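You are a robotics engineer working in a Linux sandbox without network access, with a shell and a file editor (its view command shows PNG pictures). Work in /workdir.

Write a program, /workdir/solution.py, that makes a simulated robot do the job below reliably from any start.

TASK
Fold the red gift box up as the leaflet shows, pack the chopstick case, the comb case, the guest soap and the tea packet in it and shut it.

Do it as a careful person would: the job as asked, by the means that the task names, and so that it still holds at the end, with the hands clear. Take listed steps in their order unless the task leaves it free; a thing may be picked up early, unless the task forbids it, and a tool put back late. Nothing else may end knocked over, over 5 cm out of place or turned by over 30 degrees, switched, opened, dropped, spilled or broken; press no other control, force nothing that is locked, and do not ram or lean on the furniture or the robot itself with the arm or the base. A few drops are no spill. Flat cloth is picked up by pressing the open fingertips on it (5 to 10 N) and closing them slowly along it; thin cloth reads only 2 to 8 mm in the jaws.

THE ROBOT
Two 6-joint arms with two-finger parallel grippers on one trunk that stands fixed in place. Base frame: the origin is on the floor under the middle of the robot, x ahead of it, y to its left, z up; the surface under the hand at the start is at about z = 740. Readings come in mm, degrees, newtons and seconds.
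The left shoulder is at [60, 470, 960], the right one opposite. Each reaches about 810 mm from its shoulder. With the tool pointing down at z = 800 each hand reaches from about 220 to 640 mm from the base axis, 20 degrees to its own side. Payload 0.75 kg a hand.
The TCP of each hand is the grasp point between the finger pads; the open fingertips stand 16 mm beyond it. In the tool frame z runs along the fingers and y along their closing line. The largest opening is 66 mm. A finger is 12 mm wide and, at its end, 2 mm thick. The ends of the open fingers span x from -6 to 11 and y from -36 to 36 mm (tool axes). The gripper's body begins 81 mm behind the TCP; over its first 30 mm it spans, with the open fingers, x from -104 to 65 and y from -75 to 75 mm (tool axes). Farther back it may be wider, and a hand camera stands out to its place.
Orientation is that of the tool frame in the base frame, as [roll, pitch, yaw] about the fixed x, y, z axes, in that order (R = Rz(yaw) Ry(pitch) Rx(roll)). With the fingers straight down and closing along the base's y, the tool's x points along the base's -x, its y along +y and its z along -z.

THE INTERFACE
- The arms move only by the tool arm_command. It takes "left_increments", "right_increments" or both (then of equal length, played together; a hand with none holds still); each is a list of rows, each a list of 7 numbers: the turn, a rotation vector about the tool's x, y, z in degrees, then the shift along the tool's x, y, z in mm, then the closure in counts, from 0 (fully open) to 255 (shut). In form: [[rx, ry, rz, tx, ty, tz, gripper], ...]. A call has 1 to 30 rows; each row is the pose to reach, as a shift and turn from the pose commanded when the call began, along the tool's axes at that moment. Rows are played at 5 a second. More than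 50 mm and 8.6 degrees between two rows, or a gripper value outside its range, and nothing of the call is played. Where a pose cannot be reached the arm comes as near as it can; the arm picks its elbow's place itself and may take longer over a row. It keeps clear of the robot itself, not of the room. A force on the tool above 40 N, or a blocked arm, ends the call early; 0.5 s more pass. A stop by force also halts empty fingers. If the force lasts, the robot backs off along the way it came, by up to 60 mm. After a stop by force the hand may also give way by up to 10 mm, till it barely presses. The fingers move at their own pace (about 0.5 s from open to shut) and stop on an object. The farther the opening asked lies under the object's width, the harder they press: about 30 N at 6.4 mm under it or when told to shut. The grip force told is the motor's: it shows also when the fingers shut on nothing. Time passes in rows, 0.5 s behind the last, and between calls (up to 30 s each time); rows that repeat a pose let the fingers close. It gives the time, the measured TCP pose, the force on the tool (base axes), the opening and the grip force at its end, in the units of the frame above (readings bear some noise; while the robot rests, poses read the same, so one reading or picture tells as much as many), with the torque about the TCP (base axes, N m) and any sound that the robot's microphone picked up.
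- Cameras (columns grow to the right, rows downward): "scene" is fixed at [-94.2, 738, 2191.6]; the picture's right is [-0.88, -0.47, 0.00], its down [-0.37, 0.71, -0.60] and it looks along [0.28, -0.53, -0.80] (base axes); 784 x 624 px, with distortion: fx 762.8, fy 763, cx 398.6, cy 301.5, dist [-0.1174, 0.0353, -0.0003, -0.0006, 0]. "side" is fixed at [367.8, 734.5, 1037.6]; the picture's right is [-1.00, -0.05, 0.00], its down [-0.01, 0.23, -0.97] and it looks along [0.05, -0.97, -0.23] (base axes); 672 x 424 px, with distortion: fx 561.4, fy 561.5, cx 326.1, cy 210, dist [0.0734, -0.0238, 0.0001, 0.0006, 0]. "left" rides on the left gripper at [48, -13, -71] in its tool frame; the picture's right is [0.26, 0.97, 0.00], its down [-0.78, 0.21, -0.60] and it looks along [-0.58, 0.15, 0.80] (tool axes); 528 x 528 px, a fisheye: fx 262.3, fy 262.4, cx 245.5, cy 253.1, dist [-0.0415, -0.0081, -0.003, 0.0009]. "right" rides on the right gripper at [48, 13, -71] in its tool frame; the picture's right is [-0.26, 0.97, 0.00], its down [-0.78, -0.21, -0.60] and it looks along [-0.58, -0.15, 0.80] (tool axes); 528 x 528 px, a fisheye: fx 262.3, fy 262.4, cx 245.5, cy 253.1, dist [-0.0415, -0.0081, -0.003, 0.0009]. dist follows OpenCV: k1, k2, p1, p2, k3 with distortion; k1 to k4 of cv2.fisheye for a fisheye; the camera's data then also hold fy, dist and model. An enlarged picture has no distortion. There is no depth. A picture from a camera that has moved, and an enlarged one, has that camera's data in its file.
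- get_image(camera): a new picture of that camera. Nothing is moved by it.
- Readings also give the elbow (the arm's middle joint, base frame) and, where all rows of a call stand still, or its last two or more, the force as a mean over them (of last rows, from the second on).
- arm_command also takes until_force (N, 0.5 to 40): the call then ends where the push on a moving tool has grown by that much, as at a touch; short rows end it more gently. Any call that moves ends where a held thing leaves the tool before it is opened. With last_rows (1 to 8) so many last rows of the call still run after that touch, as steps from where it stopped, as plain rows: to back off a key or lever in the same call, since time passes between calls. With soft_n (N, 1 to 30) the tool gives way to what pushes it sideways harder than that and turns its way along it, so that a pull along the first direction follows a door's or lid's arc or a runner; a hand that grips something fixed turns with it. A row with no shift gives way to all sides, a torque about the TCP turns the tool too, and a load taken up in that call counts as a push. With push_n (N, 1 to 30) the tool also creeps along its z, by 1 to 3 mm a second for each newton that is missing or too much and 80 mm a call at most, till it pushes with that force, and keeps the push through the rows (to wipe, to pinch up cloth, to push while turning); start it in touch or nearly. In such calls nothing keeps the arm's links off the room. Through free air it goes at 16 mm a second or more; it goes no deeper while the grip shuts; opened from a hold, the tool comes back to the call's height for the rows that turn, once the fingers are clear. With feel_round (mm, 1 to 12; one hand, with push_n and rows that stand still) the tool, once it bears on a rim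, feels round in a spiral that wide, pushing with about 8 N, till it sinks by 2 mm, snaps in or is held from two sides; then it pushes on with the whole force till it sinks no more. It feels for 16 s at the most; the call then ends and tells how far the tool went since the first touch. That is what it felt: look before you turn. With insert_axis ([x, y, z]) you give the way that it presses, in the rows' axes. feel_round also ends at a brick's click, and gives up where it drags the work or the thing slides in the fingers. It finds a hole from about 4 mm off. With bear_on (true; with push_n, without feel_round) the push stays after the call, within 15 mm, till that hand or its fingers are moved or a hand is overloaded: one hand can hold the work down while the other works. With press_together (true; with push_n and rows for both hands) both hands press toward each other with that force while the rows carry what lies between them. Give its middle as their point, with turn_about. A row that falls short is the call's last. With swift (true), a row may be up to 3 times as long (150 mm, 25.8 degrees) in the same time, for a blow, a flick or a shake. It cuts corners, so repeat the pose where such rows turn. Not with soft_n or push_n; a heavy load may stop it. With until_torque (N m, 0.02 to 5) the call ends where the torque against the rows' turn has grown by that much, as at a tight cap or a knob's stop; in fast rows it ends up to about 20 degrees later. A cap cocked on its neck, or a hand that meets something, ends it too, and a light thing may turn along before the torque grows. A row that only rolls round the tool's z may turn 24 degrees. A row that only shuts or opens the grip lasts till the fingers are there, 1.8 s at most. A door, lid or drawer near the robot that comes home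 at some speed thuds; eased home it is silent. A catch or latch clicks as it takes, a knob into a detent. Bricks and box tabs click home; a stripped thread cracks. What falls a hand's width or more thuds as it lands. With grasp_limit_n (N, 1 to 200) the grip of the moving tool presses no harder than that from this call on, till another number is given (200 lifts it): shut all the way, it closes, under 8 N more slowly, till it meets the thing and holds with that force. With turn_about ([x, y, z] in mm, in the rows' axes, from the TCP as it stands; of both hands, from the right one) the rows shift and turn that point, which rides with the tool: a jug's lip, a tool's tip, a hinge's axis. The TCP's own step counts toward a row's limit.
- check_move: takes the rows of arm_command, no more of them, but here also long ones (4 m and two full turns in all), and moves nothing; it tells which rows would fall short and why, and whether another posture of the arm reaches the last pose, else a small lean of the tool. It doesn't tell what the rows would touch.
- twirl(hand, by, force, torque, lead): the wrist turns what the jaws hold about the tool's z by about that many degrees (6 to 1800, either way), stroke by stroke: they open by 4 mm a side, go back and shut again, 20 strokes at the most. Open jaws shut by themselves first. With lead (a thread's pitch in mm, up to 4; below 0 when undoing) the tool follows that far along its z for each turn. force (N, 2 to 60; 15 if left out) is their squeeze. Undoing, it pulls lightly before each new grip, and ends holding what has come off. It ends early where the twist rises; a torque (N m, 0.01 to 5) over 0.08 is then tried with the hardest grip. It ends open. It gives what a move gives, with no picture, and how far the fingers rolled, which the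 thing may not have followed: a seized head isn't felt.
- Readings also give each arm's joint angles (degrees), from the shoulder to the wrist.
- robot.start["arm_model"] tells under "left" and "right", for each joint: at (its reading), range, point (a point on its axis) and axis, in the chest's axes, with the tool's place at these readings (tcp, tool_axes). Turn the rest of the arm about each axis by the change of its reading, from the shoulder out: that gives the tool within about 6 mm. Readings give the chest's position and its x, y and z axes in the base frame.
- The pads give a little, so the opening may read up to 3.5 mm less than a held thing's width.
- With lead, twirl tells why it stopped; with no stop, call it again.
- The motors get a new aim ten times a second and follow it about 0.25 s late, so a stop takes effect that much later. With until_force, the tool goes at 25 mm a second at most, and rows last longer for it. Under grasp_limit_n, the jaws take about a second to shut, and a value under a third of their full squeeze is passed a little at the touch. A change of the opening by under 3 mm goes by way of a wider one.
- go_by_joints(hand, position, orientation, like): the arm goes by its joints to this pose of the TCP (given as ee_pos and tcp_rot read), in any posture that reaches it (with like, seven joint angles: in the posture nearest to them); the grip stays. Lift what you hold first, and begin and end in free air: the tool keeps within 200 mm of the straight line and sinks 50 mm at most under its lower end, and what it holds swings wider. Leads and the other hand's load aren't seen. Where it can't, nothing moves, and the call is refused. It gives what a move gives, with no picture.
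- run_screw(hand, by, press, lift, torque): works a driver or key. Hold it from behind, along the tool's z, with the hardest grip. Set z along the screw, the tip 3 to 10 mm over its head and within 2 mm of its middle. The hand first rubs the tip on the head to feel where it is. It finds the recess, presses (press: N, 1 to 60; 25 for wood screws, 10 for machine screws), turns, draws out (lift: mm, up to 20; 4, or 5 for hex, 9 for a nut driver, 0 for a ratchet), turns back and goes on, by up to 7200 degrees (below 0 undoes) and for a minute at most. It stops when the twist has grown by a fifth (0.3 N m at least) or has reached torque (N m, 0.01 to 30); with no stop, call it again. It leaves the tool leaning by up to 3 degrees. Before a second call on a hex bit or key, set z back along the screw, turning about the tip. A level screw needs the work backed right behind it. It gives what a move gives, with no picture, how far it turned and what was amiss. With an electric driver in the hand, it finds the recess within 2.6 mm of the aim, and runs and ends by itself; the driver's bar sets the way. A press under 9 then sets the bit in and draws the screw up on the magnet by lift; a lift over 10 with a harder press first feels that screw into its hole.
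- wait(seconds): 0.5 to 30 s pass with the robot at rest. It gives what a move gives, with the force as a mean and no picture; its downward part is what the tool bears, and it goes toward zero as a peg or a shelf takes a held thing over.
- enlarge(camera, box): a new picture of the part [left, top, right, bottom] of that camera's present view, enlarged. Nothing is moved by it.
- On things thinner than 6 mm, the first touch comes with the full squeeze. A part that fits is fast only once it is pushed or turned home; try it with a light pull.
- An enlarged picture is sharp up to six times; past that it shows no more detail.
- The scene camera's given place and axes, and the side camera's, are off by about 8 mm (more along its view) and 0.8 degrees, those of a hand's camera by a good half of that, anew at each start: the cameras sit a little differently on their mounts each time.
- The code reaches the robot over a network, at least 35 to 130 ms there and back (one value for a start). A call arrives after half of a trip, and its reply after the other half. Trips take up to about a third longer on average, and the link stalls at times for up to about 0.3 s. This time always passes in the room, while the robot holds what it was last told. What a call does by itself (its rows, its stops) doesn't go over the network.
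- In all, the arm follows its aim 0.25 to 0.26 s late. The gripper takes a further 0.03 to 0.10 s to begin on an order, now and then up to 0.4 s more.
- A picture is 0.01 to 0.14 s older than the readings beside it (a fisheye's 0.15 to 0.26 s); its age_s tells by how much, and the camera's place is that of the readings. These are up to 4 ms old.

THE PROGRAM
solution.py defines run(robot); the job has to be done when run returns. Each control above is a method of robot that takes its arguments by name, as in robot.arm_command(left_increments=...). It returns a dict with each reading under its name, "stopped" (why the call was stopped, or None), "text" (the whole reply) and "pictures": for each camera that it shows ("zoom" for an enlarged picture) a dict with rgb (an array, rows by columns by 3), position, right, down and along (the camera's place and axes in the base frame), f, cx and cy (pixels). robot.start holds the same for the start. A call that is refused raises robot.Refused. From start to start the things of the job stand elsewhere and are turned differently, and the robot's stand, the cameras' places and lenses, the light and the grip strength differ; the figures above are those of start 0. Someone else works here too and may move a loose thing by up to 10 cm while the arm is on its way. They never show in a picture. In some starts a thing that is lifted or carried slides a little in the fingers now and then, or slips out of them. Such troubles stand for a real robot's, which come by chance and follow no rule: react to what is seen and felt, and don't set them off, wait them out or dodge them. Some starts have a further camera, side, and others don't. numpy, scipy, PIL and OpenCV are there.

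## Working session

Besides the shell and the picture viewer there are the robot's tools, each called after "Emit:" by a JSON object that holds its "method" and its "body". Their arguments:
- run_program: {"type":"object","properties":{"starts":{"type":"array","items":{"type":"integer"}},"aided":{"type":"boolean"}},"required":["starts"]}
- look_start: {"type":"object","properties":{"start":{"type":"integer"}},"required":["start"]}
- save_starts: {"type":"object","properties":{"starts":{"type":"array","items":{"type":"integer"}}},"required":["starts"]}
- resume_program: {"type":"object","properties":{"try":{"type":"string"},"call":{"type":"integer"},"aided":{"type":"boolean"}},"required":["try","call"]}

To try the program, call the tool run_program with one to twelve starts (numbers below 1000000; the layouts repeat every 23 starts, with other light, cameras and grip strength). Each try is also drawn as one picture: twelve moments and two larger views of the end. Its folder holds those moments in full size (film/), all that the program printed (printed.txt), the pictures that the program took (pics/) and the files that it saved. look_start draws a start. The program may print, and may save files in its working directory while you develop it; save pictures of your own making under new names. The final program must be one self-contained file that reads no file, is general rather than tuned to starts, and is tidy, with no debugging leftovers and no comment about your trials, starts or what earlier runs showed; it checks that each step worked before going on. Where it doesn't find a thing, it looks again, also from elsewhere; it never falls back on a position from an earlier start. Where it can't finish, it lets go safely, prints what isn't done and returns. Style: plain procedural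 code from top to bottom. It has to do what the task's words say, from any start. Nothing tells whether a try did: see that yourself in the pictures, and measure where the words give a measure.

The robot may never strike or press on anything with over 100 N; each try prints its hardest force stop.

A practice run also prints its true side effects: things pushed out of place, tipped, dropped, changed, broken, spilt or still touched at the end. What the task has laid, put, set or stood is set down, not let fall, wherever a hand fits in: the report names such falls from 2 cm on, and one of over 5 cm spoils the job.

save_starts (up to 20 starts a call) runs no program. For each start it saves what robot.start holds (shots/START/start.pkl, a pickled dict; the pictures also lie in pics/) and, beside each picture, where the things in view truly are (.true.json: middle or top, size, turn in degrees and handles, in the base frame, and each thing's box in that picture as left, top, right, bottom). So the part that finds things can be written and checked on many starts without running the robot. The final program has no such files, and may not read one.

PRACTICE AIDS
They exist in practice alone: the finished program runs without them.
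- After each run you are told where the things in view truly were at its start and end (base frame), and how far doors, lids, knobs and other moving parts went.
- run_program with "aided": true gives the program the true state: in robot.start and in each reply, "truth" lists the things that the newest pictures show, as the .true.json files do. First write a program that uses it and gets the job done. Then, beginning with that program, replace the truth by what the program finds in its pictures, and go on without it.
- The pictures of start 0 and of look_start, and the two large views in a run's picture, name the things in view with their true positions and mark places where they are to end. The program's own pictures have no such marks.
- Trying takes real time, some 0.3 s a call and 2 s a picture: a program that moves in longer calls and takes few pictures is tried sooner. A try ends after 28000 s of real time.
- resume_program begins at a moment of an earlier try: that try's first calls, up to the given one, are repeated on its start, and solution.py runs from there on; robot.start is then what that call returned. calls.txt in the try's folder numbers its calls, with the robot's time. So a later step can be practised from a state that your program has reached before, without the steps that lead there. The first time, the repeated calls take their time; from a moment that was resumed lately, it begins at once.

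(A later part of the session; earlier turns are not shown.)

```bash
cd /workdir; cat src/c_model.py src/d_cam.py src/e_calib.py
```

```text
# ---------------------------------------------------------------- the box's shape
# Box axes: u from the front wall toward the lid, v to the left, w up; mm on the flat blank.

CARD = 1.5


def mirrored(half):
    return half + [(u, -v) for u, v in half[::-1]]


def make_panels():
    """name: (parent, a point on the crease, the crease's axis, outline)"""
    ear = [(58, 98.5), (58, 145.8), (62.3, 150), (95.1, 150), (109.1, 125), (111.1, 98.5)]
    wing = [(114.9, 92.7), (116.4, 100.7), (119.7, 108), (126.2, 116.5), (134.7, 124.5), (146.7, 132),
            (161.2, 141.1), (200.3, 141.1), (217.8, 92.7)]
    panels = {
        'base': (None, (0, 0), X, mirrored([(-56, 100.5), (56, 100.5)])),
        'front': ('base', (-56, 0), Y,
                  mirrored([(-102, 0.01), (-103.5, 5.5), (-107, 9.5), (-112.6, 11), (-112.6, 98.5), (-56, 98.5)])),
        'back': ('base', (56, 0), -Y, mirrored([(56, 98.5), (113, 98.5)])),
        'lid': ('back', (113, 0), -Y, mirrored([(113, 92.7), (222, 92.7)])),
        'tuck': ('lid', (222, 0), -Y,
                 mirrored([(222, 88.1), (251.5, 88.1), (260, 86.4), (267, 81.7), (271.8, 74.5), (273.5, 66.1)]))}
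    for side, s in SIDE.items():
        for name, parent, crease, outline in (
                ('front ear', 'front', 98.5, [(-u, v) for u, v in ear]),
                ('back ear', 'back', 98.5, ear),
                ('wing', 'lid', 92.7, wing),
                ('outer', 'base', 100.5, [(-56.5, 100.5), (-56.5, 157.7), (56.5, 157.7), (56.5, 100.5)]),
                ('top', side + ' outer', 157.7, [(-53.6, 157.7), (-53.4, 162.5), (53.4, 162.5), (53.6, 157.7)]),
                ('inner', side + ' top', 162.5, [(-53.4, 162.5), (-50.6, 217.8), (50.6, 217.8), (53.4, 162.5)])):
            panels[side + ' ' + name] = (parent, (0, crease * s), X * s, [(u, v * s) for u, v in outline])
    return panels


def sample_rim(outline, step=4.0):
    """Points along an outline with their outward directions, and the ring of points between them."""
    a = np.array(outline, float)
    b = np.roll(a, -1, 0)
    sense = np.sign((a[:, 0] * b[:, 1] - a[:, 1] * b[:, 0]).sum())
    points, normals, ring = [], [], []
    for p, q in zip(a, b):
        n, d = max(1, round(np.linalg.norm(q - p) / step)), unit(q - p)
        for k in range(n):
            points.append([*(p + (q - p) * (k + 0.5) / n), 0])
            ring.append([*(p + (q - p) * k / n), 0])
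            normals.append([sense * d[1], -sense * d[0], 0])
    return np.array(points), np.array(normals), np.array(ring)


def flat_outline():
    """The points of the panels' rims that border the table while the blank lies flat."""
    points, normals = [], []
    for name, (p, d, _) in RIMS.items():
        free = np.ones(len(p), bool)
        for panel in PANELS.values():
            outline = np.array(panel[3], np.float32)
            free &= np.array([cv2.pointPolygonTest(outline, (u, v), True) < -1 for u, v, _ in p + 3.3 * d])
        if name.endswith('inner'):
            free &= ~((np.abs(np.abs(p[:, 0]) - 30) < 13) & (np.abs(p[:, 1]) > 216))
        points.append(p[free])
        normals.append(d[free])
    return np.vstack(points), np.vstack(normals)


PANELS = make_panels()
RIMS = {name: sample_rim(panel[3]) for name, panel in PANELS.items()}
FLAT_POINTS, FLAT_NORMALS = flat_outline()
BOX = dict.fromkeys(['x', 'y', 'yaw', *PANELS], 0.0)


def frames(box):
    """For each panel the turn and shift that carry its flat coordinates into the room."""
    result = {'base': (rot(Z, box['yaw']), vec(box['x'], box['y'], TABLE + CARD / 2))}
    for name, (parent, point, axis, _) in PANELS.items():
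        if parent:
            (R, t), Q, p = result[parent], rot(axis, box[name]), vec(*point, 0)
            result[name] = (R @ Q, t + R @ (p - Q @ p))
    return result


def at(u, v, w):
    """The room's point at box coordinates u, v and height w over the table."""
    return vec(BOX['x'], BOX['y'], TABLE) + rot(Z, BOX['yaw']) @ vec(u, v, w)


def in_box(p):
    return rot(Z, -BOX['yaw']) @ (p - vec(BOX['x'], BOX['y'], TABLE))


def lean(azimuth, tilt, spin):
    """tool(), with the directions counted from the box's u."""
    return tool(azimuth + BOX['yaw'], tilt, spin + BOX['yaw'])


def on_panel(name, u, v, w, angle=None):
    """The room's point at a panel's flat coordinates, with its crease at that angle."""
    R, t = frames(BOX if angle is None else dict(BOX, **{name: angle}))[name]
    return R @ vec(u, v, w) + t


def on_wall(end, angle, r, v, off):
    """The point r up the back (end 1) or front wall (end -1) at that angle, off its outer face."""
    c, s = np.cos(np.radians(angle)), np.sin(np.radians(angle))
    return at(end * (56 + r * c + off * s), v, CARD / 2 + r * s - off * c)


# ---------------------------------------------------------------- cameras

def camera_pose(picture):
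    u, _, vt = np.linalg.svd(np.stack([picture['right'], picture['down'], picture['along']], 1))
    return u @ vt, np.array(picture['position'], float)


def project(picture, points, pose=None):
    R, t = pose or picture['pose']
    c = (np.asarray(points, float) - t) @ R
    x, y, z = c[..., 0], c[..., 1], c[..., 2]
    k = picture.get('dist')
    if picture.get('model') == 'fisheye':
        r = np.hypot(x, y) + 1e-9
        angle = np.arctan2(r, z)
        a2 = np.minimum(angle, 1.5) ** 2
        s = angle * (1 + a2 * (k[0] + a2 * (k[1] + a2 * (k[2] + a2 * k[3])))) / r
        a, b = x * s, y * s
    else:
        a, b = x / np.maximum(z, 1e-3), y / np.maximum(z, 1e-3)
        if picture.get('model') == 'radial':
            r2 = np.minimum(a * a + b * b, 1.5)
            s = 1 + r2 * (k[0] + r2 * (k[1] + r2 * k[4]))
            a, b = (a * s + 2 * k[2] * a * b + k[3] * (r2 + 2 * a * a),
                    b * s + k[2] * (r2 + 2 * b * b) + 2 * k[3] * a * b)
    return np.stack([picture['f'] * a + picture['cx'], picture.get('fy', picture['f']) * b + picture['cy']], -1)


def hand_camera(hand, q):
    """True pose of a hand's camera at the joint readings q."""
    s, mount = SIDE[hand], ARM[hand]['mount']
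    p, R = tip_at(hand, q)
    axes = np.array([[0.2559 * s, -0.7757, -0.5769], [0.9667, 0.2054 * s, 0.1525 * s], [0, -0.5968, 0.8024]])
    return R @ turn(mount[3:]) @ axes, p + R @ (vec(48, -13 * s, -70.5) + mount[:3] - TIP)


def take(camera):
    picture = STATE['robot'].get_image(camera=camera)['pictures'][camera]
    picture['camera'] = camera
    if camera in SIDE:
        picture['joints'] = read_joints(camera)
        picture['pose'] = hand_camera(camera, picture['joints'])
    else:
        picture['pose'] = STATE.get(camera) or camera_pose(picture)
    return picture


def card_maps(picture):
    """How red each pixel is, and its green value, in which card and table differ most."""
    if 'red' not in picture:
        f = cv2.GaussianBlur(picture['rgb'].astype(np.float32), (0, 0), 0.6) + 2
        picture['red'], picture['green'] = (f[..., 0] - np.maximum(f[..., 1], f[..., 2])) / f[..., 0], f[..., 1]
    return picture['red'], picture['green']


def find_edges(picture, pixels, normals, reach):
    """Offset along each normal to the nearest step from card to something bright, and whether there is one."""
    red, green = card_maps(picture)
    s = np.arange(-reach - 3, reach + 3.01, 0.5)
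    c = pixels[:, None, :] + s[None, :, None] * normals[:, None, :]
    r, g = (map_coordinates(m, [c[..., 1], c[..., 0]], order=1) for m in (red, green))
    middle, g0, g1 = (g[:, :-12] + g[:, 12:]) / 2, g[:, 6:-6], g[:, 7:-5]
    step = (r[:, :-12] > 0.42) & (r[:, 12:] < 0.25) & (g[:, 12:] > 1.6 * g[:, :-12]) & (g0 <= middle) & (g1 > middle)
    offsets = s[6:-6] + 0.5 * (middle - g0) / np.maximum(g1 - g0, 1e-3)
    best = np.arange(len(pixels)), np.argmin(np.where(step, np.abs(offsets), 1e9), 1)
    return offsets[best], step[best]


def edge_normals(picture, points, along, outward, pose):
    pixels = project(picture, points, pose)
    t = project(picture, points + along, pose) - pixels
    n = np.stack([t[:, 1], -t[:, 0]], 1) / (np.linalg.norm(t, axis=1)[:, None] + 1e-9)
    return pixels, n * np.sign(((project(picture, points + outward, pose) - pixels) * n).sum(1))[:, None]


def fit_camera(picture, reaches=(40, 30, 20, 14, 10, 6, 4, 3, 3)):
    """The camera's true pose from the flat blank's outline, with its weight matrix; None if too little shows."""
    (R0, t0), (B, b) = picture['pose'], frames(BOX)['base']
    points, outward = FLAT_POINTS @ B.T + b, FLAT_NORMALS @ B.T
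    points = points + np.where(((t0 - points) * outward).sum(1) > 0, -CARD / 2, CARD / 2)[:, None] * Z
    x, prior = np.zeros(6), vec(10, 10, 10, 4, 4, 4) ** -2

    def pose(x):
        return turn(x[3:]) @ R0, t0 + x[:3]

    for reach in reaches:
        pixels, normals = edge_normals(picture, points, np.cross(Z, outward), outward, pose(x))
        d, ok = find_edges(picture, pixels, normals, reach)
        if ok.sum() < 30:
            return None
        J = np.stack([((project(picture, points[ok], pose(x + 0.01 * e)) - pixels[ok]) * normals[ok]).sum(1) * 100
                      for e in np.eye(6)], 1)
        d, dx = d[ok], np.zeros(6)
        for _ in range(5):
            w = 1 / (1 + ((d - J @ dx) / (0.15 * reach)) ** 2) / (0.15 * reach + 0.3) ** 2
            weight = J.T @ (J * w[:, None]) + np.diag(prior)
            dx = np.linalg.solve(weight, J.T @ (w * d) - prior * x)
        x = x + dx
    close = np.abs(d - J @ dx) < 1
    return (pose(x), weight) if close.sum() > 60 and close.mean() > 0.8 else None


def fit_arm(hand, views, touches=()):
    """Joint offsets, shift and camera mount that explain the camera poses seen at the given joint readings."""
    arm = ARM[hand]
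    spread = vec(0.7, 0.7, 0.7, 4, 4, 4, 7, 7, 1.5, 4, 4, 4, 0.5, 0.5, 0.5)
    roots = [np.linalg.cholesky(np.linalg.inv(np.linalg.inv(w) + np.diag(vec(.3, .3, .3, .07, .07, .07) ** 2))).T
             for _, _, w in views]

    def errors(x):
        arm.update(offset=x[:6], shift=x[6:9], mount=x[9:])
        result = []
        for (q, (R, t), _), root in zip(views, roots):
            Rm, tm = hand_camera(hand, q)
            result.extend(root @ np.r_[tm - t, turn_vector(Rm @ R.T)])
        for q in touches:
            p, R = tip_at(hand, q)
            result.append((p[2] - drop(R) - TABLE - CARD) / 0.1)
        return np.r_[result, x / spread]

    fit = least_squares(errors, np.r_[arm['offset'], arm['shift'], arm['mount']], loss='soft_l1', f_scale=2)
    return np.sqrt(np.mean(errors(fit.x)[:6 * len(views)] ** 2))


# ---------------------------------------------------------------- getting ready

def park_pose(hand):
    return vec(250, 400 * SIDE[hand], 985), tool(0, 0, 0)


def park(hand):
    p, R = aim(hand)
    move(hand, [(vec(p[0], p[1], max(p[2], 930)), R), park_pose(hand)], 220)


def calibrate(hand):
    """Look at the flat blank from many postures and learn where the hand truly is."""
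    s, views = SIDE[hand], []
    for x, y, z, azimuth, tilt, spin in (
            (330, 30, 900, 130, 25, -30), (400, 0, 860, 170, 35, -10), (330, -10, 830, 110, 35, 20),
            (300, 40, 850, 80, 25, 50), (370, 60, 880, 110, 5, 0), (390, 20, 830, 120, 25, -60),
            (310, 0, 870, 140, 35, -100), (290, -20, 840, 100, 30, -60)):
        p = vec(x + 0.5 * (BOX['x'] - 350), s * y + 0.6 * BOX['y'], z)
        R = tool(s * azimuth, tilt, s * spin)
        while joints_for(hand, p, R) is None or joints_for(hand, p, R)[2] < 25:
            p = p + 10 * unit(vec(60, 470 * s, z) - p)
        move(hand, [(p, R)], 200)
        rest()
        note_rest(hand)
        picture = take(hand)
        found = fit_camera(picture)
        if found:
            views.append((picture['joints'], *found))
            error = fit_arm(hand, views)
    if len(views) < 5 or error > 3:
        raise Failed('the %s hand could not take its bearings from the blank' % hand)
    ARM[hand]['views'] = views
    return len(views), error


def touch_blank(hand):
    s, views = SIDE[hand], ARM[hand]['views']
    R = tool(s * 110, 35 if hand == 'left' else 15, 0)
    move(hand, [(at(0, 70 * s, 30), R)], 150, SHUT)
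    move(hand, [(at(0, 70 * s, -4), R)], 30)
    error = fit_arm(hand, views, [read_joints(hand)])
    move(hand, [(at(0, 70 * s, 60), R)])
    return len(views), error
```

```bash
cd /workdir; cat src/g_hold.py src/h_fold.py
```

```text
# ---------------------------------------------------------------- holding, sliding and lifting the card

def way(u, v, w=0):
    """The room's direction for a direction in box axes."""
    return rot(Z, BOX['yaw']) @ vec(u, v, w)


def press(spots, force, grip=SHUT):
    """Set the fingertips on the card, {hand: (u, v, axes)}, and press with that force."""
    move_both({hand: [(at(u, v, 25), R)] for hand, (u, v, R) in spots.items()}, 150, dict.fromkeys(spots, grip))
    move_both({hand: [(at(u, v, CARD + drop(R) - 0.5), R)] for hand, (u, v, R) in spots.items()}, 40)
    play({hand: [ARM[hand]['aim']] * 3 for hand in spots}, None, dict.fromkeys(spots, -force * Z))


def slide_box(x, y, yaw):
    """Draw the card over the table under both hands' fingertips."""
    press({'left': (10, 130, tool(110, 10, -20)), 'right': (30, -130, tool(-110, 0, 20))}, 5)
    spots = {hand: in_box(tip(hand)[0]) * vec(1, 1, 0) for hand in SIDE}
    start, goal = vec(BOX['x'], BOX['y'], BOX['yaw']), vec(x, y, yaw)
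    paths = {hand: [vec(*pose[:2], aim(hand)[0][2]) + rot(Z, pose[2]) @ spots[hand]
                    for pose in np.linspace(start, goal, 5)[1:]] for hand in SIDE}
    drags = {}
    for hand in SIDE:
        ahead = unit(paths[hand][-1] - aim(hand)[0])
        force = 11 - 5 * ahead @ unit(aim(hand)[0] - vec(60, 470 * SIDE[hand], TABLE))
        drags[hand] = force * (0.5 * ahead - Z)
    play({hand: [ARM[hand]['aim']] for hand in SIDE}, None, drags)
    move_together({hand: [(p, None) for p in paths[hand]] for hand in SIDE}, 40)
    move_together({hand: [(aim(hand)[0] + (paths[hand][-1] - tip(hand)[0]) * vec(1, 1, 0), None)] for hand in SIDE}, 25)
    left, right = tip('left')[0], tip('right')[0]
    line, was = left - right, spots['left'] - spots['right']
    yaw = np.degrees(np.arctan2(was[0], was[1]) - np.arctan2(line[0], line[1]))
    centre = (left + right - rot(Z, yaw) @ (spots['left'] + spots['right'])) / 2
    BOX.update(x=centre[0], y=centre[1], yaw=yaw)
    let_go('left', 'right')


def let_go(*hands, height=40):
    """Take the push off without drawing the card along, and lift the hands."""
    for hand in hands:
        ARM[hand]['aim'] = read_joints(hand)
    play({hand: plan(hand, [(tip(hand)[0] + 2 * Z, None)], 10, 2) for hand in hands}, None, dict.fromkeys(hands, np.zeros(3)))
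    move_both({hand: [(aim(hand)[0] + height * Z, None)] for hand in hands})


# ---------------------------------------------------------------- folding the tray

def flap_pose(hand, x, z, tilt, gap, spin=0, u=-8):
    """The hand leaned outward, its outer fingertip x inside the side's crease and z over the table."""
    s = SIDE[hand]
    return at(u, s * (100.5 - x), z) + gap / 2 * way(0, -s * cosd(tilt), sind(tilt)), lean(90 * s, tilt, spin)


def trace(hand, steps, speed, spin=0, u=-8, force=None):
    """Lead the outer fingertip through the steps (x, z, tilt, gap)."""
    for x, z, tilt, gap in steps:
        move(hand, [flap_pose(hand, x, z, tilt, gap, spin, u)], speed, counts(gap),
             None if force is None else force * way(0, -SIDE[hand]), gradual=True)
        repf('%d %d' % (x, z), hand)  #dev


def round_knee(angle, radius, tilt, gap):
    """The step that has the fingertip on the inner wall while that swings about the slightly raised outer wall's end."""
    return -56.5 - radius * cosd(angle) - sind(angle), 9 + radius * sind(angle) - 1.5 * cosd(angle), tilt, gap


def lift_flap(hand):
    """Stroke the side flap's edge off the table, hook under it and bend the inner wall up."""
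    swing(hand, [flap_pose(hand, -150, 70, 3, 66)], OPEN)
    for tilt, reach, force in ((3, -115.3, 8), (28, -113.3, 4)):
        level = 1.3 * (tilt > 3)
        move(hand, [flap_pose(hand, -127, 8 + level, tilt, 66, 0, -2)])
        trace(hand, [(-125, level - 2, tilt, 66)], 30, u=-2)
        trace(hand, [(reach, level - 1.5, tilt, 66)], 15, force=force)
        if tilt == 3:
            trace(hand, [(reach, 6, tilt, 66)], 15)
            trace(hand, [(-126, 6, tilt, 66)], 30, force=0)
    for step, force in (((-113, 8, 24, 66), 3), ((-112, 18, 16, 66), 3), ((-109, 30, 9, 66), 2), ((-102, 36, 8, 66), 0)):
        flap(hand, 8, step[1])  #dev
        trace(hand, [step], 30, force=force)
    flap(hand, 8, 60)  #dev
    trace(hand, [round_knee(50, 50, 8, 50), round_knee(70, 47, 8, 36)], 30)


def take_handle():
    """Pinch the right inner wall upright, to tip the blank by it."""
    flap('right', 2, 80)  #dev
    trace('right', [round_knee(90, 40, 2, 24), (-63.5, 21, 0, 10)], 40, u=0)
    return at(0, -160, 21), lean(-90, 0, 0)


def crease_walls():
    """Pin the front and then the back wall and tip the rest of the blank, so that each keeps a slope."""
    p0, R0 = take_handle()
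    for name, end, before, most, pin in (('front', -1, 20, 50, (-102, 25, lean(92, 30, -90))),
                                         ('back', 1, 29, 74, (104, 70, lean(92, 33, 5)))):
        mark('crease ' + name)  #dev
        R1, crease = rot(way(0, -end), before) @ R0, at(56 * end, 0, CARD / 2)

        def tip_through(first, last):
            turns = [rot(way(0, end), angle) for angle in np.linspace(first, last, 6)[1:]]
            move('right', [(crease + Q @ (p0 - crease), Q @ R1) for Q in turns], 50)
            rep('tip %d' % last, 'right', name, 'right outer', 'right top', 'right inner')  #dev

        set_grip('right', counts(10))
        move('right', [(p0, R1)], 60)
        set_grip('right', SHUT)
        let_go('left')
        press({'left': pin}, 14)
        free = 0.535 * (most - 8.5)
        tip_through(0, most)
        dump('tipped', 'left')  #dev
        rest(2)
        tip_through(most, free)
        let_go('left', height=30)
        move('left', [(aim('left')[0] + way(0, 130, 90), None)])
        tip_through(free, 0)
        BOX[name] = free
        if end < 0:
            press({'left': (0, 60, lean(92, 30, -30))}, 14)
    hold_left_flap()
    set_grip('right', counts(30))
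    move('right', [(p0 + way(-15, -25, 30), None), (p0 + way(-30, -30, 75), None)], 60)
    flap('right', 2, 47)  #dev


def hold_left_flap():
    move('left', [(at(0, 158, 70), lean(88, 40, -90))], grip=OPEN)
    press({'left': (0, 158, lean(88, 40, -90))}, 22, OPEN)


def raise_back_wall():
    """Take the lid's side between the open jaws and swing it far over, so that the back wall stays upright."""
    def fork(angle, off=-12, skew=25, dip=2, r=112):
        return on_wall(1, angle, r, -84, off), rot(way(0, -1), angle) @ lean(skew - 90, 90 - dip, skew + 180)

    p, R = fork(BOX['back'], -13, 15, 7)
    move('right', [(at(-10, -200, 120), lean(-90, 15, -70)), (at(110, -200, 120), lean(-80, 50, -150)),
                   (p + way(0, -70, 40), R), (p + way(0, -70, 0), R)], grip=OPEN)
    move('right', [(p, R)], 60)
    set_grip('right', 160)
    move('right', [fork(45, skew=20), fork(62), fork(80), fork(98), fork(115, skew=28, dip=0),
                   fork(135, -12, 30, -5, 118), fork(151, -12, 32, -12, 122)], 60)
    rep('over', 'right', 'back', 'lid')  #dev
    rest(30)
    move('right', [fork(130, skew=30, dip=-3), fork(105, dip=0), fork(82, 0)], 60)
    BOX['back'] = 84
    withdraw('right', 85, grip=80)


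def raise_front_wall():
    """Hook one finger under the front wall's edge and fold it far over, so that it stays upright."""
    def hook(angle, depth, gap):
        R = lean(180, 16, 90)
        p = on_wall(-1, angle, 56.6, -30, 0.75) + depth * R[:, 2] if angle < 70 \
            else on_wall(-1, angle, 56.6 - depth, -30, 0.75)
        return p + gap / 2 * way(cosd(16), 0, sind(16)), R

    p, R = hook(BOX['front'], 18, 66)
    swing('right', [(at(-60, -230, 150), lean(-90, 10, 0)), (p + way(-5, 0) - 60 * R[:, 2], R)], OPEN)
    move('right', [(p + way(-5, 0), R)], 50)
    move('right', [(p, R)], 20)
    move('right', [hook(30, 16, 66), hook(45, 13, 66), hook(70, 10, 66), hook(90, 10, 66)], 40)
    set_grip('right', 60)
    move('right', [hook(angle, 10, 50) for angle in (110, 130, 150)], 40)
    rep('over', 'right', 'front')  #dev
    rest(30)
    move('right', [hook(angle, 10, 50) for angle in (125, 100, 72)], 60)
    BOX['front'] = 85
    move('right', [(aim('right')[0] + 60 * Z, None)])


def hold_inside():
    """Press on the floor with the right hand, whose flank then keeps the front wall from tipping in."""
    R = lean(-90, 0, 180)
    swing('right', [(at(-25, -70, 110), R)], 60)
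    move('right', [(at(-25, -70, 25), R)])
    press({'right': (-34, -70, R)}, 20, 60)


def fold_ear(hand, wall):
    """Push the ear far round with the shut fingertips; each step is (angle, height, distance, azimuth, tilt, spin)."""
    s, end, name = SIDE[hand], 1 if wall == 'back' else -1, '%s %s ear' % (hand, wall)
    mark(name)  #dev
    if name == 'right back ear':
        steps = ((0, 36, 14, 76, 50, 0), (15, 36, 6, 80, 50, 0), (40, 36, 6, 85, 48, 0), (80, 36, 6, 90, 42, 0),
                 (110, 36, 6, 94, 41, 0), (135, 36, 6, 98, 41, 0), (150, 36, 5, 100, 42, 0))
    elif wall == 'back':
        steps = ((0, 25, 14, 76, 52, 0), (15, 24, 6, 80, 52, 0), (40, 22, 6, 85, 51, 0), (80, 16, 6, 90, 48, 0),
                 (110, 14, 6, 96, 48, 0), (135, 14, 6, 99, 48, 0), (150, 14, 5, 100, 48, 0))
    else:
        steps = ((0, 20, 14, 165, 24, 0), (15, 20, 6, 160, 22, -5), (40, 18, 6, 145, 19, -40),
                 (80, 16, 6, 120, 18, -100), (110, 14, 6, 90, 21, -150), (135, 14, 6, 75, 24, -170),
                 (150, 14, 5, 65, 24, -175))

    def poses(steps, more=0):
        return [(on_panel(name, end * (56 + height), s * 138.5, -off - more, angle),
                 lean(s * azimuth, tilt, s * spin)) for angle, height, off, azimuth, tilt, spin in steps]

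    p, R = poses(steps)[0]
    swing(hand, [(p + 70 * Z, R)], SHUT)
    move(hand, [(p, R)], 80)
    blend(name, 150)  #dev
    move(hand, poses(steps[1:]), 50)
    blend()  #dev
    rep('over', hand, name, wall)  #dev
    rest(10)
    BOX[name] = 88
    move(hand, poses(steps[-2:2:-1], 3), 80)
    move(hand, [(aim(hand)[0] + way(0, 15 * s) - 70 * aim(hand)[1][:, 2], None)])
    rep('out', hand, name, wall)  #dev


def right_the_back_wall():
    R = lean(90, 50, 0)
    move('left', [(at(40, 185, 115), R), (on_wall(1, 68, 120, 170, 17), R), (on_wall(1, 68, 120, 124, 17), R)])
    move('left', [(on_wall(1, angle, 120, 124, 17), R) for angle in (80, 91, 78)], 50)
    move('left', [(on_wall(1, 78, 120, 175, 14), R)])
    swing('left', [(at(-20, 200, 110), lean(110, 25, 0))])


def right_the_front_wall():
    R = lean(160, 22, -30)
    swing('left', [(on_wall(-1, 66, 45, 82, 10) + 60 * Z, R)])
    move('left', [(on_wall(-1, 66, 45, 82, 10), R)])
    move('left', [(on_wall(-1, angle, 45, 82, off), R) for angle, off in ((80, 6), (90, 5), (72, 8))], 50)
    move('left', [(aim('left')[0] + 70 * Z, R)])


def leave_flap(hand):
    flap(hand, 2, 40)  #dev
    trace(hand, [round_knee(95, 44, 8, 36), round_knee(60, 44, 8, 50), (-120, 34, 8, 66)], 60)


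def bend_knee(hand):
    """Bend both creases of the wall's top well, and lift the outer wall so that a finger fits under it."""
    def clamp(outer, inner, r=38):
        return flap_pose(hand, -58 * cosd(outer) - r * cosd(inner), 58 * sind(outer) + r * sind(inner) + 2,
                         90 - inner, 0, 180)

    swing(hand, [flap_pose(hand, -124, 95, 10, 66, 180)], OPEN)
    trace(hand, [(-124, 10, 10, 66), (-112, 13, 10, 66), (-102, 26, 10, 66)], 60, 180)
    flap(hand, 8, 80)  #dev
    trace(hand, [round_knee(50, 44, 10, 56), round_knee(70, 44, 10, 44), round_knee(90, 42, 12, 40),
                 round_knee(112, 42, 16, 40), (-31, 34, 25, 32), (-27, 26, 28, 24)], 45, 180)
    rest(3)
    trace(hand, [(-34, 38, 22, 32), round_knee(92, 34, 4, 20)], 50, 180)
    move(hand, [clamp(3, 88)], 30, SHUT, gradual=True)
    repf('shut', hand)  #dev
    move(hand, [clamp(15, 92), clamp(30, 98), clamp(52, 100), clamp(22, 98)], 40)
    set_grip(hand, OPEN)


def roll_side(hand):
    """Stand the outer wall up with one finger and roll the inner wall down with the other."""
    flap(hand, 18, 82); mark('under')  #dev
    trace(hand, [(-70, 12, 20, 66), (-55, 13, 22, 66)], 50, 180)
    for angle in (35, 50, 65, 78, 89):
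        flap(hand, angle, 82); mark('outer')  #dev
        trace(hand, [(-53 * cosd(angle) - sind(angle), 53 * sind(angle) - cosd(angle), 27, 66)], 40, 180)
    flap(hand, 90, 90, 80); mark('roll')  #dev
    STATE['clicks'] = 0
    trace(hand, [(-2, 50, 27, 50), (-1, 38, 24, 50), (-1, 27, 15, 42), (-1, 17, 5, 30), (-1, 10, 0, 24)], 20, 180)
    for gap in (5, 3.5, 5.5, 0):
        for z, force in ((19, 0), (10, 12)):
            move(hand, [flap_pose(hand, -2, z, 0, 6, 180)], 8, counts(gap), -force * Z, True)
            repf('%s %s clicks %d' % (gap, z, STATE['clicks']), hand)  #dev
        dry_clicks()  #dev
        if STATE['clicks'] >= 2:
            set_grip(hand, SHUT)
            flap(hand, 90, 90, 90)  #dev
            return
        move(hand, [flap_pose(hand, -1, 10, 0, 16, 180)], 20, counts(16), np.zeros(3))
    raise Failed('the %s side wall did not click home' % hand)


def carry_box(hand, x, y, yaw):
    """Draw the box over the table by the side wall that the hand holds."""
    p, R = aim(hand)
    spot, Q = in_box(p), rot(Z, yaw - BOX['yaw'])
    BOX.update(x=x, y=y, yaw=yaw)
    move(hand, [(at(*spot), Q @ R)], 60)
    push(hand, -16 * Z)
```

```bash
cd /workdir; cat src/i_pack.py src/j_lid.py src/m_main.py
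```

```text
# ---------------------------------------------------------------- picking and placing

# name: length, width, height
ITEMS = {'guest soap': (62, 40, 18), 'tea packet': (58, 42, 18), 'comb case': (85, 36, 16),
         'chopstick case': (140, 26, 17)}
# name: u, v, the height it rests at, the direction of its length, how far from its middle the hand stands along u
PLACES = {'guest soap': (-2, 52, CARD, 0, -9), 'tea packet': (-2, -52, CARD, 0, -9), 'comb case': (1, 0, CARD, 0, -12),
          'chopstick case': (-14, 0, CARD + 18, 90, 0)}

HAND_POINTS = np.array([(x, y, -d) for d, xs, ys in ((0, (0,), (-33, 0, 33)), (50, (-22, 22), (-55, 0, 55)),
                                                     (90, (-22, 20, 62), (-26, 0, 26)), (90, (-22, 20), (-76, -50, 50, 76)),
                                                     (115, (-113, -90, -65), (-23, 0, 23))) for x in xs for y in ys])
TALL = [(vec(542, 335, 740), vec(20, 115, 145)), (vec(325, 295, 740), vec(11, 11, 80)), (vec(415, 295, 740), vec(11, 11, 80))]


def ease(hand, p, R):
    """How far the joints stay from where the arm works badly, in degrees; below zero it is no good."""
    q = joints_for(hand, p, R)
    return -99 if q is None else min(q[2] - 35, q[4] - 25, 122 - q[4], 64 - q[1], 165 - abs(q[5]))


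def room(p, R):
    """How far the hand stays from the things that stand in its way."""
    points = p + HAND_POINTS @ R.T
    return min(np.linalg.norm(np.maximum(np.abs(points - middle) - half, 0), axis=1).min() for middle, half in TALL) - 8


def grips_on(item):
    """Ways to take a lying thing across its width, the plainest first: (cost, direction of its length, axes)."""
    ways = []
    for flip in (0, 180):
        for skew in (0, -12, 12, -24, 24):
            for along in (0, -8, 8, -16, 16, -24, 24, -32, 32):
                for across in (0, -8, 8):
                    spin = item['yaw'] + flip + skew
                    R = rot(Z, spin) @ rot(X, across) @ tool(0, along, 0)
                    ways.append((abs(along) + 2.5 * abs(across) + 1.5 * abs(skew), spin, R))
    return sorted(ways, key=lambda way: way[0])


def take_item(hand, name, p, R):
    """Close the jaws on the thing at p and lift it."""
    width = ITEMS[name][1]
    move(hand, [(vec(*aim(hand)[0][:2], max(aim(hand)[0][2], TABLE + 150)), None)])
    swing(hand, [(vec(*p[:2], TABLE + 150), R)], OPEN)
    move(hand, [(p + 35 * Z, R)])
    move(hand, [(p, R)], 40)
    set_grip(hand, SHUT, grasp_limit_n=20)
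    STATE['carrying'] = True
    rep('took', hand)  #dev
    move(hand, [(p + 20 * Z, R)], 40)
    move(hand, [(vec(*p[:2], TABLE + 110), R)])


def set_down(hand, name, p, R):
    move(hand, [(p - 15 * R[:, 2], R)], 80)
    move(hand, [(p - 2 * Z, R)], 20)
    rep('down', hand)  #dev
    STATE['carrying'] = False
    set_grip(hand, counts(ITEMS[name][1] + 6), grasp_limit_n=200)


def stand_by(hand):
    """Take the hand out sideways, clear of the box and its lid."""
    move(hand, [(at(-40, 220 * SIDE[hand], 150), None)])


def pack(name, item):
    hand = 'left' if item['y'] > BOX['y'] else 'right'
    STATE['packer'] = hand
    u, v, floor, direction, offset = PLACES[name]
    for cost, spin, R in grips_on(item):
        for goal in (180,) if direction == 0 else (90, -90):
            low = 5 + ITEMS[name][1] / 2 * abs(R[2, 1])
            p = vec(item['x'], item['y'], TABLE + low) - offset * vec(cosd(spin), sind(spin), 0)
            p1 = at(u + offset, v, floor + low + abs(v) / 20)
            R1 = rot(way(1, 0), 8 * np.sign(v)) @ rot(Z, BOX['yaw'] + goal - spin) @ R
            if min(ease(hand, p, R), ease(hand, p1, R1), room(p, R)) > 0 and R1[:, 2] @ way(1, 0) > -0.05 and R1[2, 2] < -0.95:
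                print(name, hand, cost, joints_for(hand, p, R), joints_for(hand, p1, R1))  #dev
                mark(name)  #dev
                take_item(hand, name, p, R)
                way_in = [(at(-40, 220 * SIDE[hand], 110), R1), (at(-40, 0.8 * v, 105), R1), (p1 - 65 * R1[:, 2], R1)]
                swing(hand, way_in[:1])
                move(hand, way_in[1:])
                set_down(hand, name, p1, R1)
                move(hand, way_in[::-1], 100)
                return
    raise Failed('no way to take the ' + name)


# ---------------------------------------------------------------- the lid

def on_lid(slope, r, v, off):
    """The point r along the lid, which rises at that slope from its hinge, off its outer face."""
    hinge = on_wall(1, BOX['back'], 57, v, 0)
    return hinge + way(-r * cosd(slope) + off * sind(slope), 0, r * sind(slope) + off * cosd(slope))


def on_tuck(slope, bend, d, v, off):
    """The point d along the tuck flap, which is bent by that much, off its outer face."""
    a = slope - bend
    return on_lid(slope, 109, v, 0) + way(-d * cosd(a) + off * sind(a), 0, d * sind(a) + off * cosd(a))


def lid_state(slope, bend):  #dev
    BOX.update(lid=180 - BOX['back'] - slope, tuck=bend)  #dev


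def hold_wall(hand):
    """Pinch a finished side wall and keep it down on the table."""
    R = lean(0, 0, 180)
    swing(hand, [(at(-40, 200 * SIDE[hand], 130), R)], counts(30))
    move(hand, [(at(-28, 98 * SIDE[hand], 90), R)])
    move(hand, [(at(-28, 98 * SIDE[hand], 30), R)], 80)
    set_grip(hand, SHUT)
    push(hand, -14 * Z)


def leave_wall(hand):
    ARM[hand]['aim'] = read_joints(hand)
    play({hand: [ARM[hand]['aim']] * 3}, {hand: counts(24)}, {hand: np.zeros(3)})
    move(hand, [(aim(hand)[0] * vec(1, 1, 0) + (TABLE + 110) * Z, None)], 80)
    stand_by(hand)
    regain(hand)


def bend_tuck(hand):
    """Pinch the tuck flap from the side and roll the wrist to crease it."""
    s, slope = SIDE[hand], 180 - BOX['back'] - BOX['lid']

    def pinch(bend, v=72):
        return on_tuck(slope, bend, 30, s * v, 0), rot(way(0, -1), bend + 90 - slope) @ lean(90 * s, 90, 90 * s)

    p, R = pinch(0, 150)
    swing(hand, [(p + 50 * Z, R)], counts(50))
    move(hand, [pinch(0, 110), pinch(0)], 80)
    set_grip(hand, SHUT)
    blend('tuck', 112)  #dev
    move(hand, [pinch(bend) for bend in (25, 50, 75, 100, 112)], 60)
    rep('tuck over', hand, 'tuck', 'lid', 'back')  #dev
    blend('tuck', 52)  #dev
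    move(hand, [pinch(80), pinch(52)], 60)
    blend()  #dev
    BOX['tuck'] = 52
    set_grip(hand, counts(24))
    move(hand, [pinch(52, 115), (pinch(52, 170)[0] + 40 * Z, None)])


def fold_wing(hand):
    """Push the wing far round with the shut fingertips, so that it keeps a right angle."""
    s, name = SIDE[hand], hand + ' wing'

    def pose(angle, off, azimuth):
        return on_panel(name, 113 + 54, s * (92.7 + 39), -off, angle), lean(s * azimuth, 62, -90 * s)

    steps = ((0, 16, 74), (15, 6, 76), (40, 4, 80), (80, 4, 90), (110, 4, 96), (135, 3, 100), (155, 1, 104))
    p, R = pose(*steps[0])
    swing(hand, [(p + way(0, 40 * s, 50), R)], SHUT)
    move(hand, [(p, R)], 80)
    blend(name, 155)  #dev
    move(hand, [pose(*step) for step in steps[1:]], 50)
    blend()  #dev
    rep('over', hand, name, 'lid', 'back')  #dev
    rest(10)
    BOX[name] = 88
    move(hand, [pose(135, 8, 100), pose(110, 8, 96), pose(80, 10, 90)], 80)
    withdraw(hand, 60)
    rep('out', hand, name, 'lid', 'back')  #dev


def steer(slope, bend, d, gap):
    """The left hand astride the lid's corner: one fingertip d along the tuck flap, the other on the lid."""
    forward = np.degrees(np.arcsin((d * sind(bend) - 4 * cosd(bend) + 2.5) / gap)) - slope
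    R = rot(way(0, -1), forward) @ lean(90, np.interp(slope, (35, 85), (12, 52)), -90)
    corner = 5 * abs(R[:, 0] @ way(sind(slope - bend), 0, cosd(slope - bend)))
    return on_tuck(slope, bend, d, 8, 1.5 + corner) + gap / 2 * way(cosd(forward), 0, sind(forward)), R


def back_the_box():
    """Set the right fingertips behind the back wall, so that the box cannot slide away."""
    wrist = unit(way(0.47, -0.6, 0.66))
    across = unit(np.cross(way(1, 0), wrist))
    R = np.stack([np.cross(across, -wrist), across, -wrist], 1)
    if R[:, 0] @ way(1, 0) > 0:
        R = R @ rot(Z, 180)
    p = on_wall(1, BOX['back'], 32, -5, 6)
    swing('right', [(p + way(40, -160, 60), R)], counts(40))
    move('right', [(p + way(18, -30, 15), R)])
    move('right', [(p, R)], 25)


def shut_lid():
    def go(slope, bend, d, gap):
        lid_state(slope, bend); mark('steer %d' % slope)  #dev
        force = (bend > 50) * way(1.2 * cosd(slope), 0, -3.5)
        move('left', [steer(slope, bend, d, gap)], 30, counts(gap), force, True)
        rep('steer %d %d' % (slope, bend), 'left', 'lid', 'tuck', 'left wing', 'right wing', 'back', 'front')  #dev

    slope = 180 - BOX['back'] - BOX['lid']
    p, R = steer(slope, 46, 38, 66)
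    swing('left', [(p + way(10, 150, 30), R)], OPEN)
    move('left', [(p + way(12, 30, 14), R), (p + way(8, 0, 8), R)])
    for step in ((slope, 46, 38, 66), (slope - 12, 58, 38, 66), (74, 74, 37, 62), (66, 88, 36, 58), (60, 98, 35, 54)):
        go(*step)
    back_the_box()
    rep('backed','right')  #dev
    for step in ((50, 105, 34, 50), (40, 107, 33, 50), (30, 107, 33, 50), (18, 105, 32, 50)):
        go(*step)
    dump('entered')  #dev
    for slope, forward, gap in ((13, 13, 58), (7, 2, 66), (-1, -6, 66)):
        lid_state(slope, 85); mark('press')  #dev
        R = rot(way(0, -1), forward) @ lean(90, 12, -90)
        move('left', [(on_lid(slope, 68, 8, 2) - gap / 2 * way(cosd(forward), 0, sind(forward)), R)], 20, counts(gap), -5 * Z, True)
        rep('press %d' % slope, 'left', 'lid', 'tuck', 'left wing', 'right wing', 'back', 'front')  #dev
    rest(20)
    dump('pressed')  #dev
    move('left', [(aim('left')[0] + 60 * Z, None)], 30, push=0 * Z)
    withdraw('right', 60)


# ---------------------------------------------------------------- the job

def vantage(hand):
    """Take the hand to where its camera sees the whole box."""
    s = SIDE[hand]
    swing(hand, [(at(-60, 190 * s, 130), lean(120 * s, 15, -60 * s))])
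    rest()


def take_bearings():
    for hand in SIDE:
        print(hand, calibrate(hand))
        park(hand)
    dump('flat')  #dev
    for hand in SIDE:
        print(hand, touch_blank(hand))
        park(hand)


def place_blank():
    bring(378, -92, 0)


def crease():
    vantage('right')
    press({'left': (0, 10, tool(90, 35, 10))}, 18)
    look('right')
    lift_flap('right')
    dump('lifted', 'right')  #dev
    crease_walls()


def raise_back():
    vantage('right')
    look('right', 'front', 'back', 'lid')
    raise_back_wall()


def raise_front():
    vantage('right')
    look('right', 'front', 'back', 'lid')
    raise_front_wall()


def fold_left_ears():
    vantage('right')
    look('right', 'front', 'back', 'lid')
    hold_inside()
    let_go('left', height=70)
    vantage('left')
    look('left', 'front', 'back', 'lid')
    fold_ear('left', 'back')
    right_the_back_wall()
    vantage('left')
    look('left', 'front', 'back', 'lid')
    fold_ear('left', 'front')
    right_the_front_wall()


def bend_left_flap():
    vantage('left')
    look('left', 'front', 'back', 'lid')
    lift_flap('left')
    dump('lifted', 'left')  #dev
    leave_flap('left')
    move('left', [(aim('left')[0] + 60 * Z, None)])
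    vantage('left')
    look('left', 'front', 'back', 'lid')
    bend_knee('left')


def roll_left():
    dump('knee', 'left')  #dev
    roll_side('left')


def fold_right_ears():
    let_go('right', height=70)
    move('right', [(at(-30, -150, 130), None)])
    regain('right')
    carry_box('left', 420, 40, 0)
    vantage('right')
    look('right', 'front', 'back', 'lid')
    fold_ear('right', 'back')
    vantage('right')
    look('right', 'front', 'back', 'lid')
    fold_ear('right', 'front')


def bend_right_flap():
    vantage('right')
    look('right', 'front', 'back', 'lid')
    bend_knee('right')


def roll_right():
    dump('knee', 'right')  #dev
    roll_side('right')


def bring_near():
    leave_wall('left')
    vantage('left')
    look('left', 'back', 'lid')
    carry_box('right', 345, -45, 0)
    leave_wall('right')
    vantage('right')
    look('right', 'back', 'lid')


def pack_all():
    for name in ITEMS:
        dump('items')  #dev
        pack(name, item_truth(name))
        hand = STATE['packer']
        vantage(hand)
        look(hand, 'back', 'lid')


def fold_tuck():
    hold_wall('right')
    vantage('left')
    look('left', 'back', 'lid')
    bend_tuck('left')


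def fold_wings():
    vantage('left')
    look('left', 'back', 'lid')
    fold_wing('left')
    vantage('left')
    look('left', 'back', 'lid')
    hold_wall('left')
    leave_wall('right')
    vantage('right')
    look('right', 'back', 'lid')
    fold_wing('right')


def close_box():
    leave_wall('left')
    vantage('left')
    vantage('right')
    look('left', 'back', 'lid')
    stand_by('right')
    shut_lid()
    vantage('left')
    vantage('right')
    rest(20)
    look('left', 'back', 'lid')


JOB = (take_bearings, place_blank, crease, raise_back, raise_front, fold_left_ears, bend_left_flap, roll_left,
       fold_right_ears, bend_right_flap, roll_right, bring_near, pack_all, fold_tuck, fold_wings, close_box)
```

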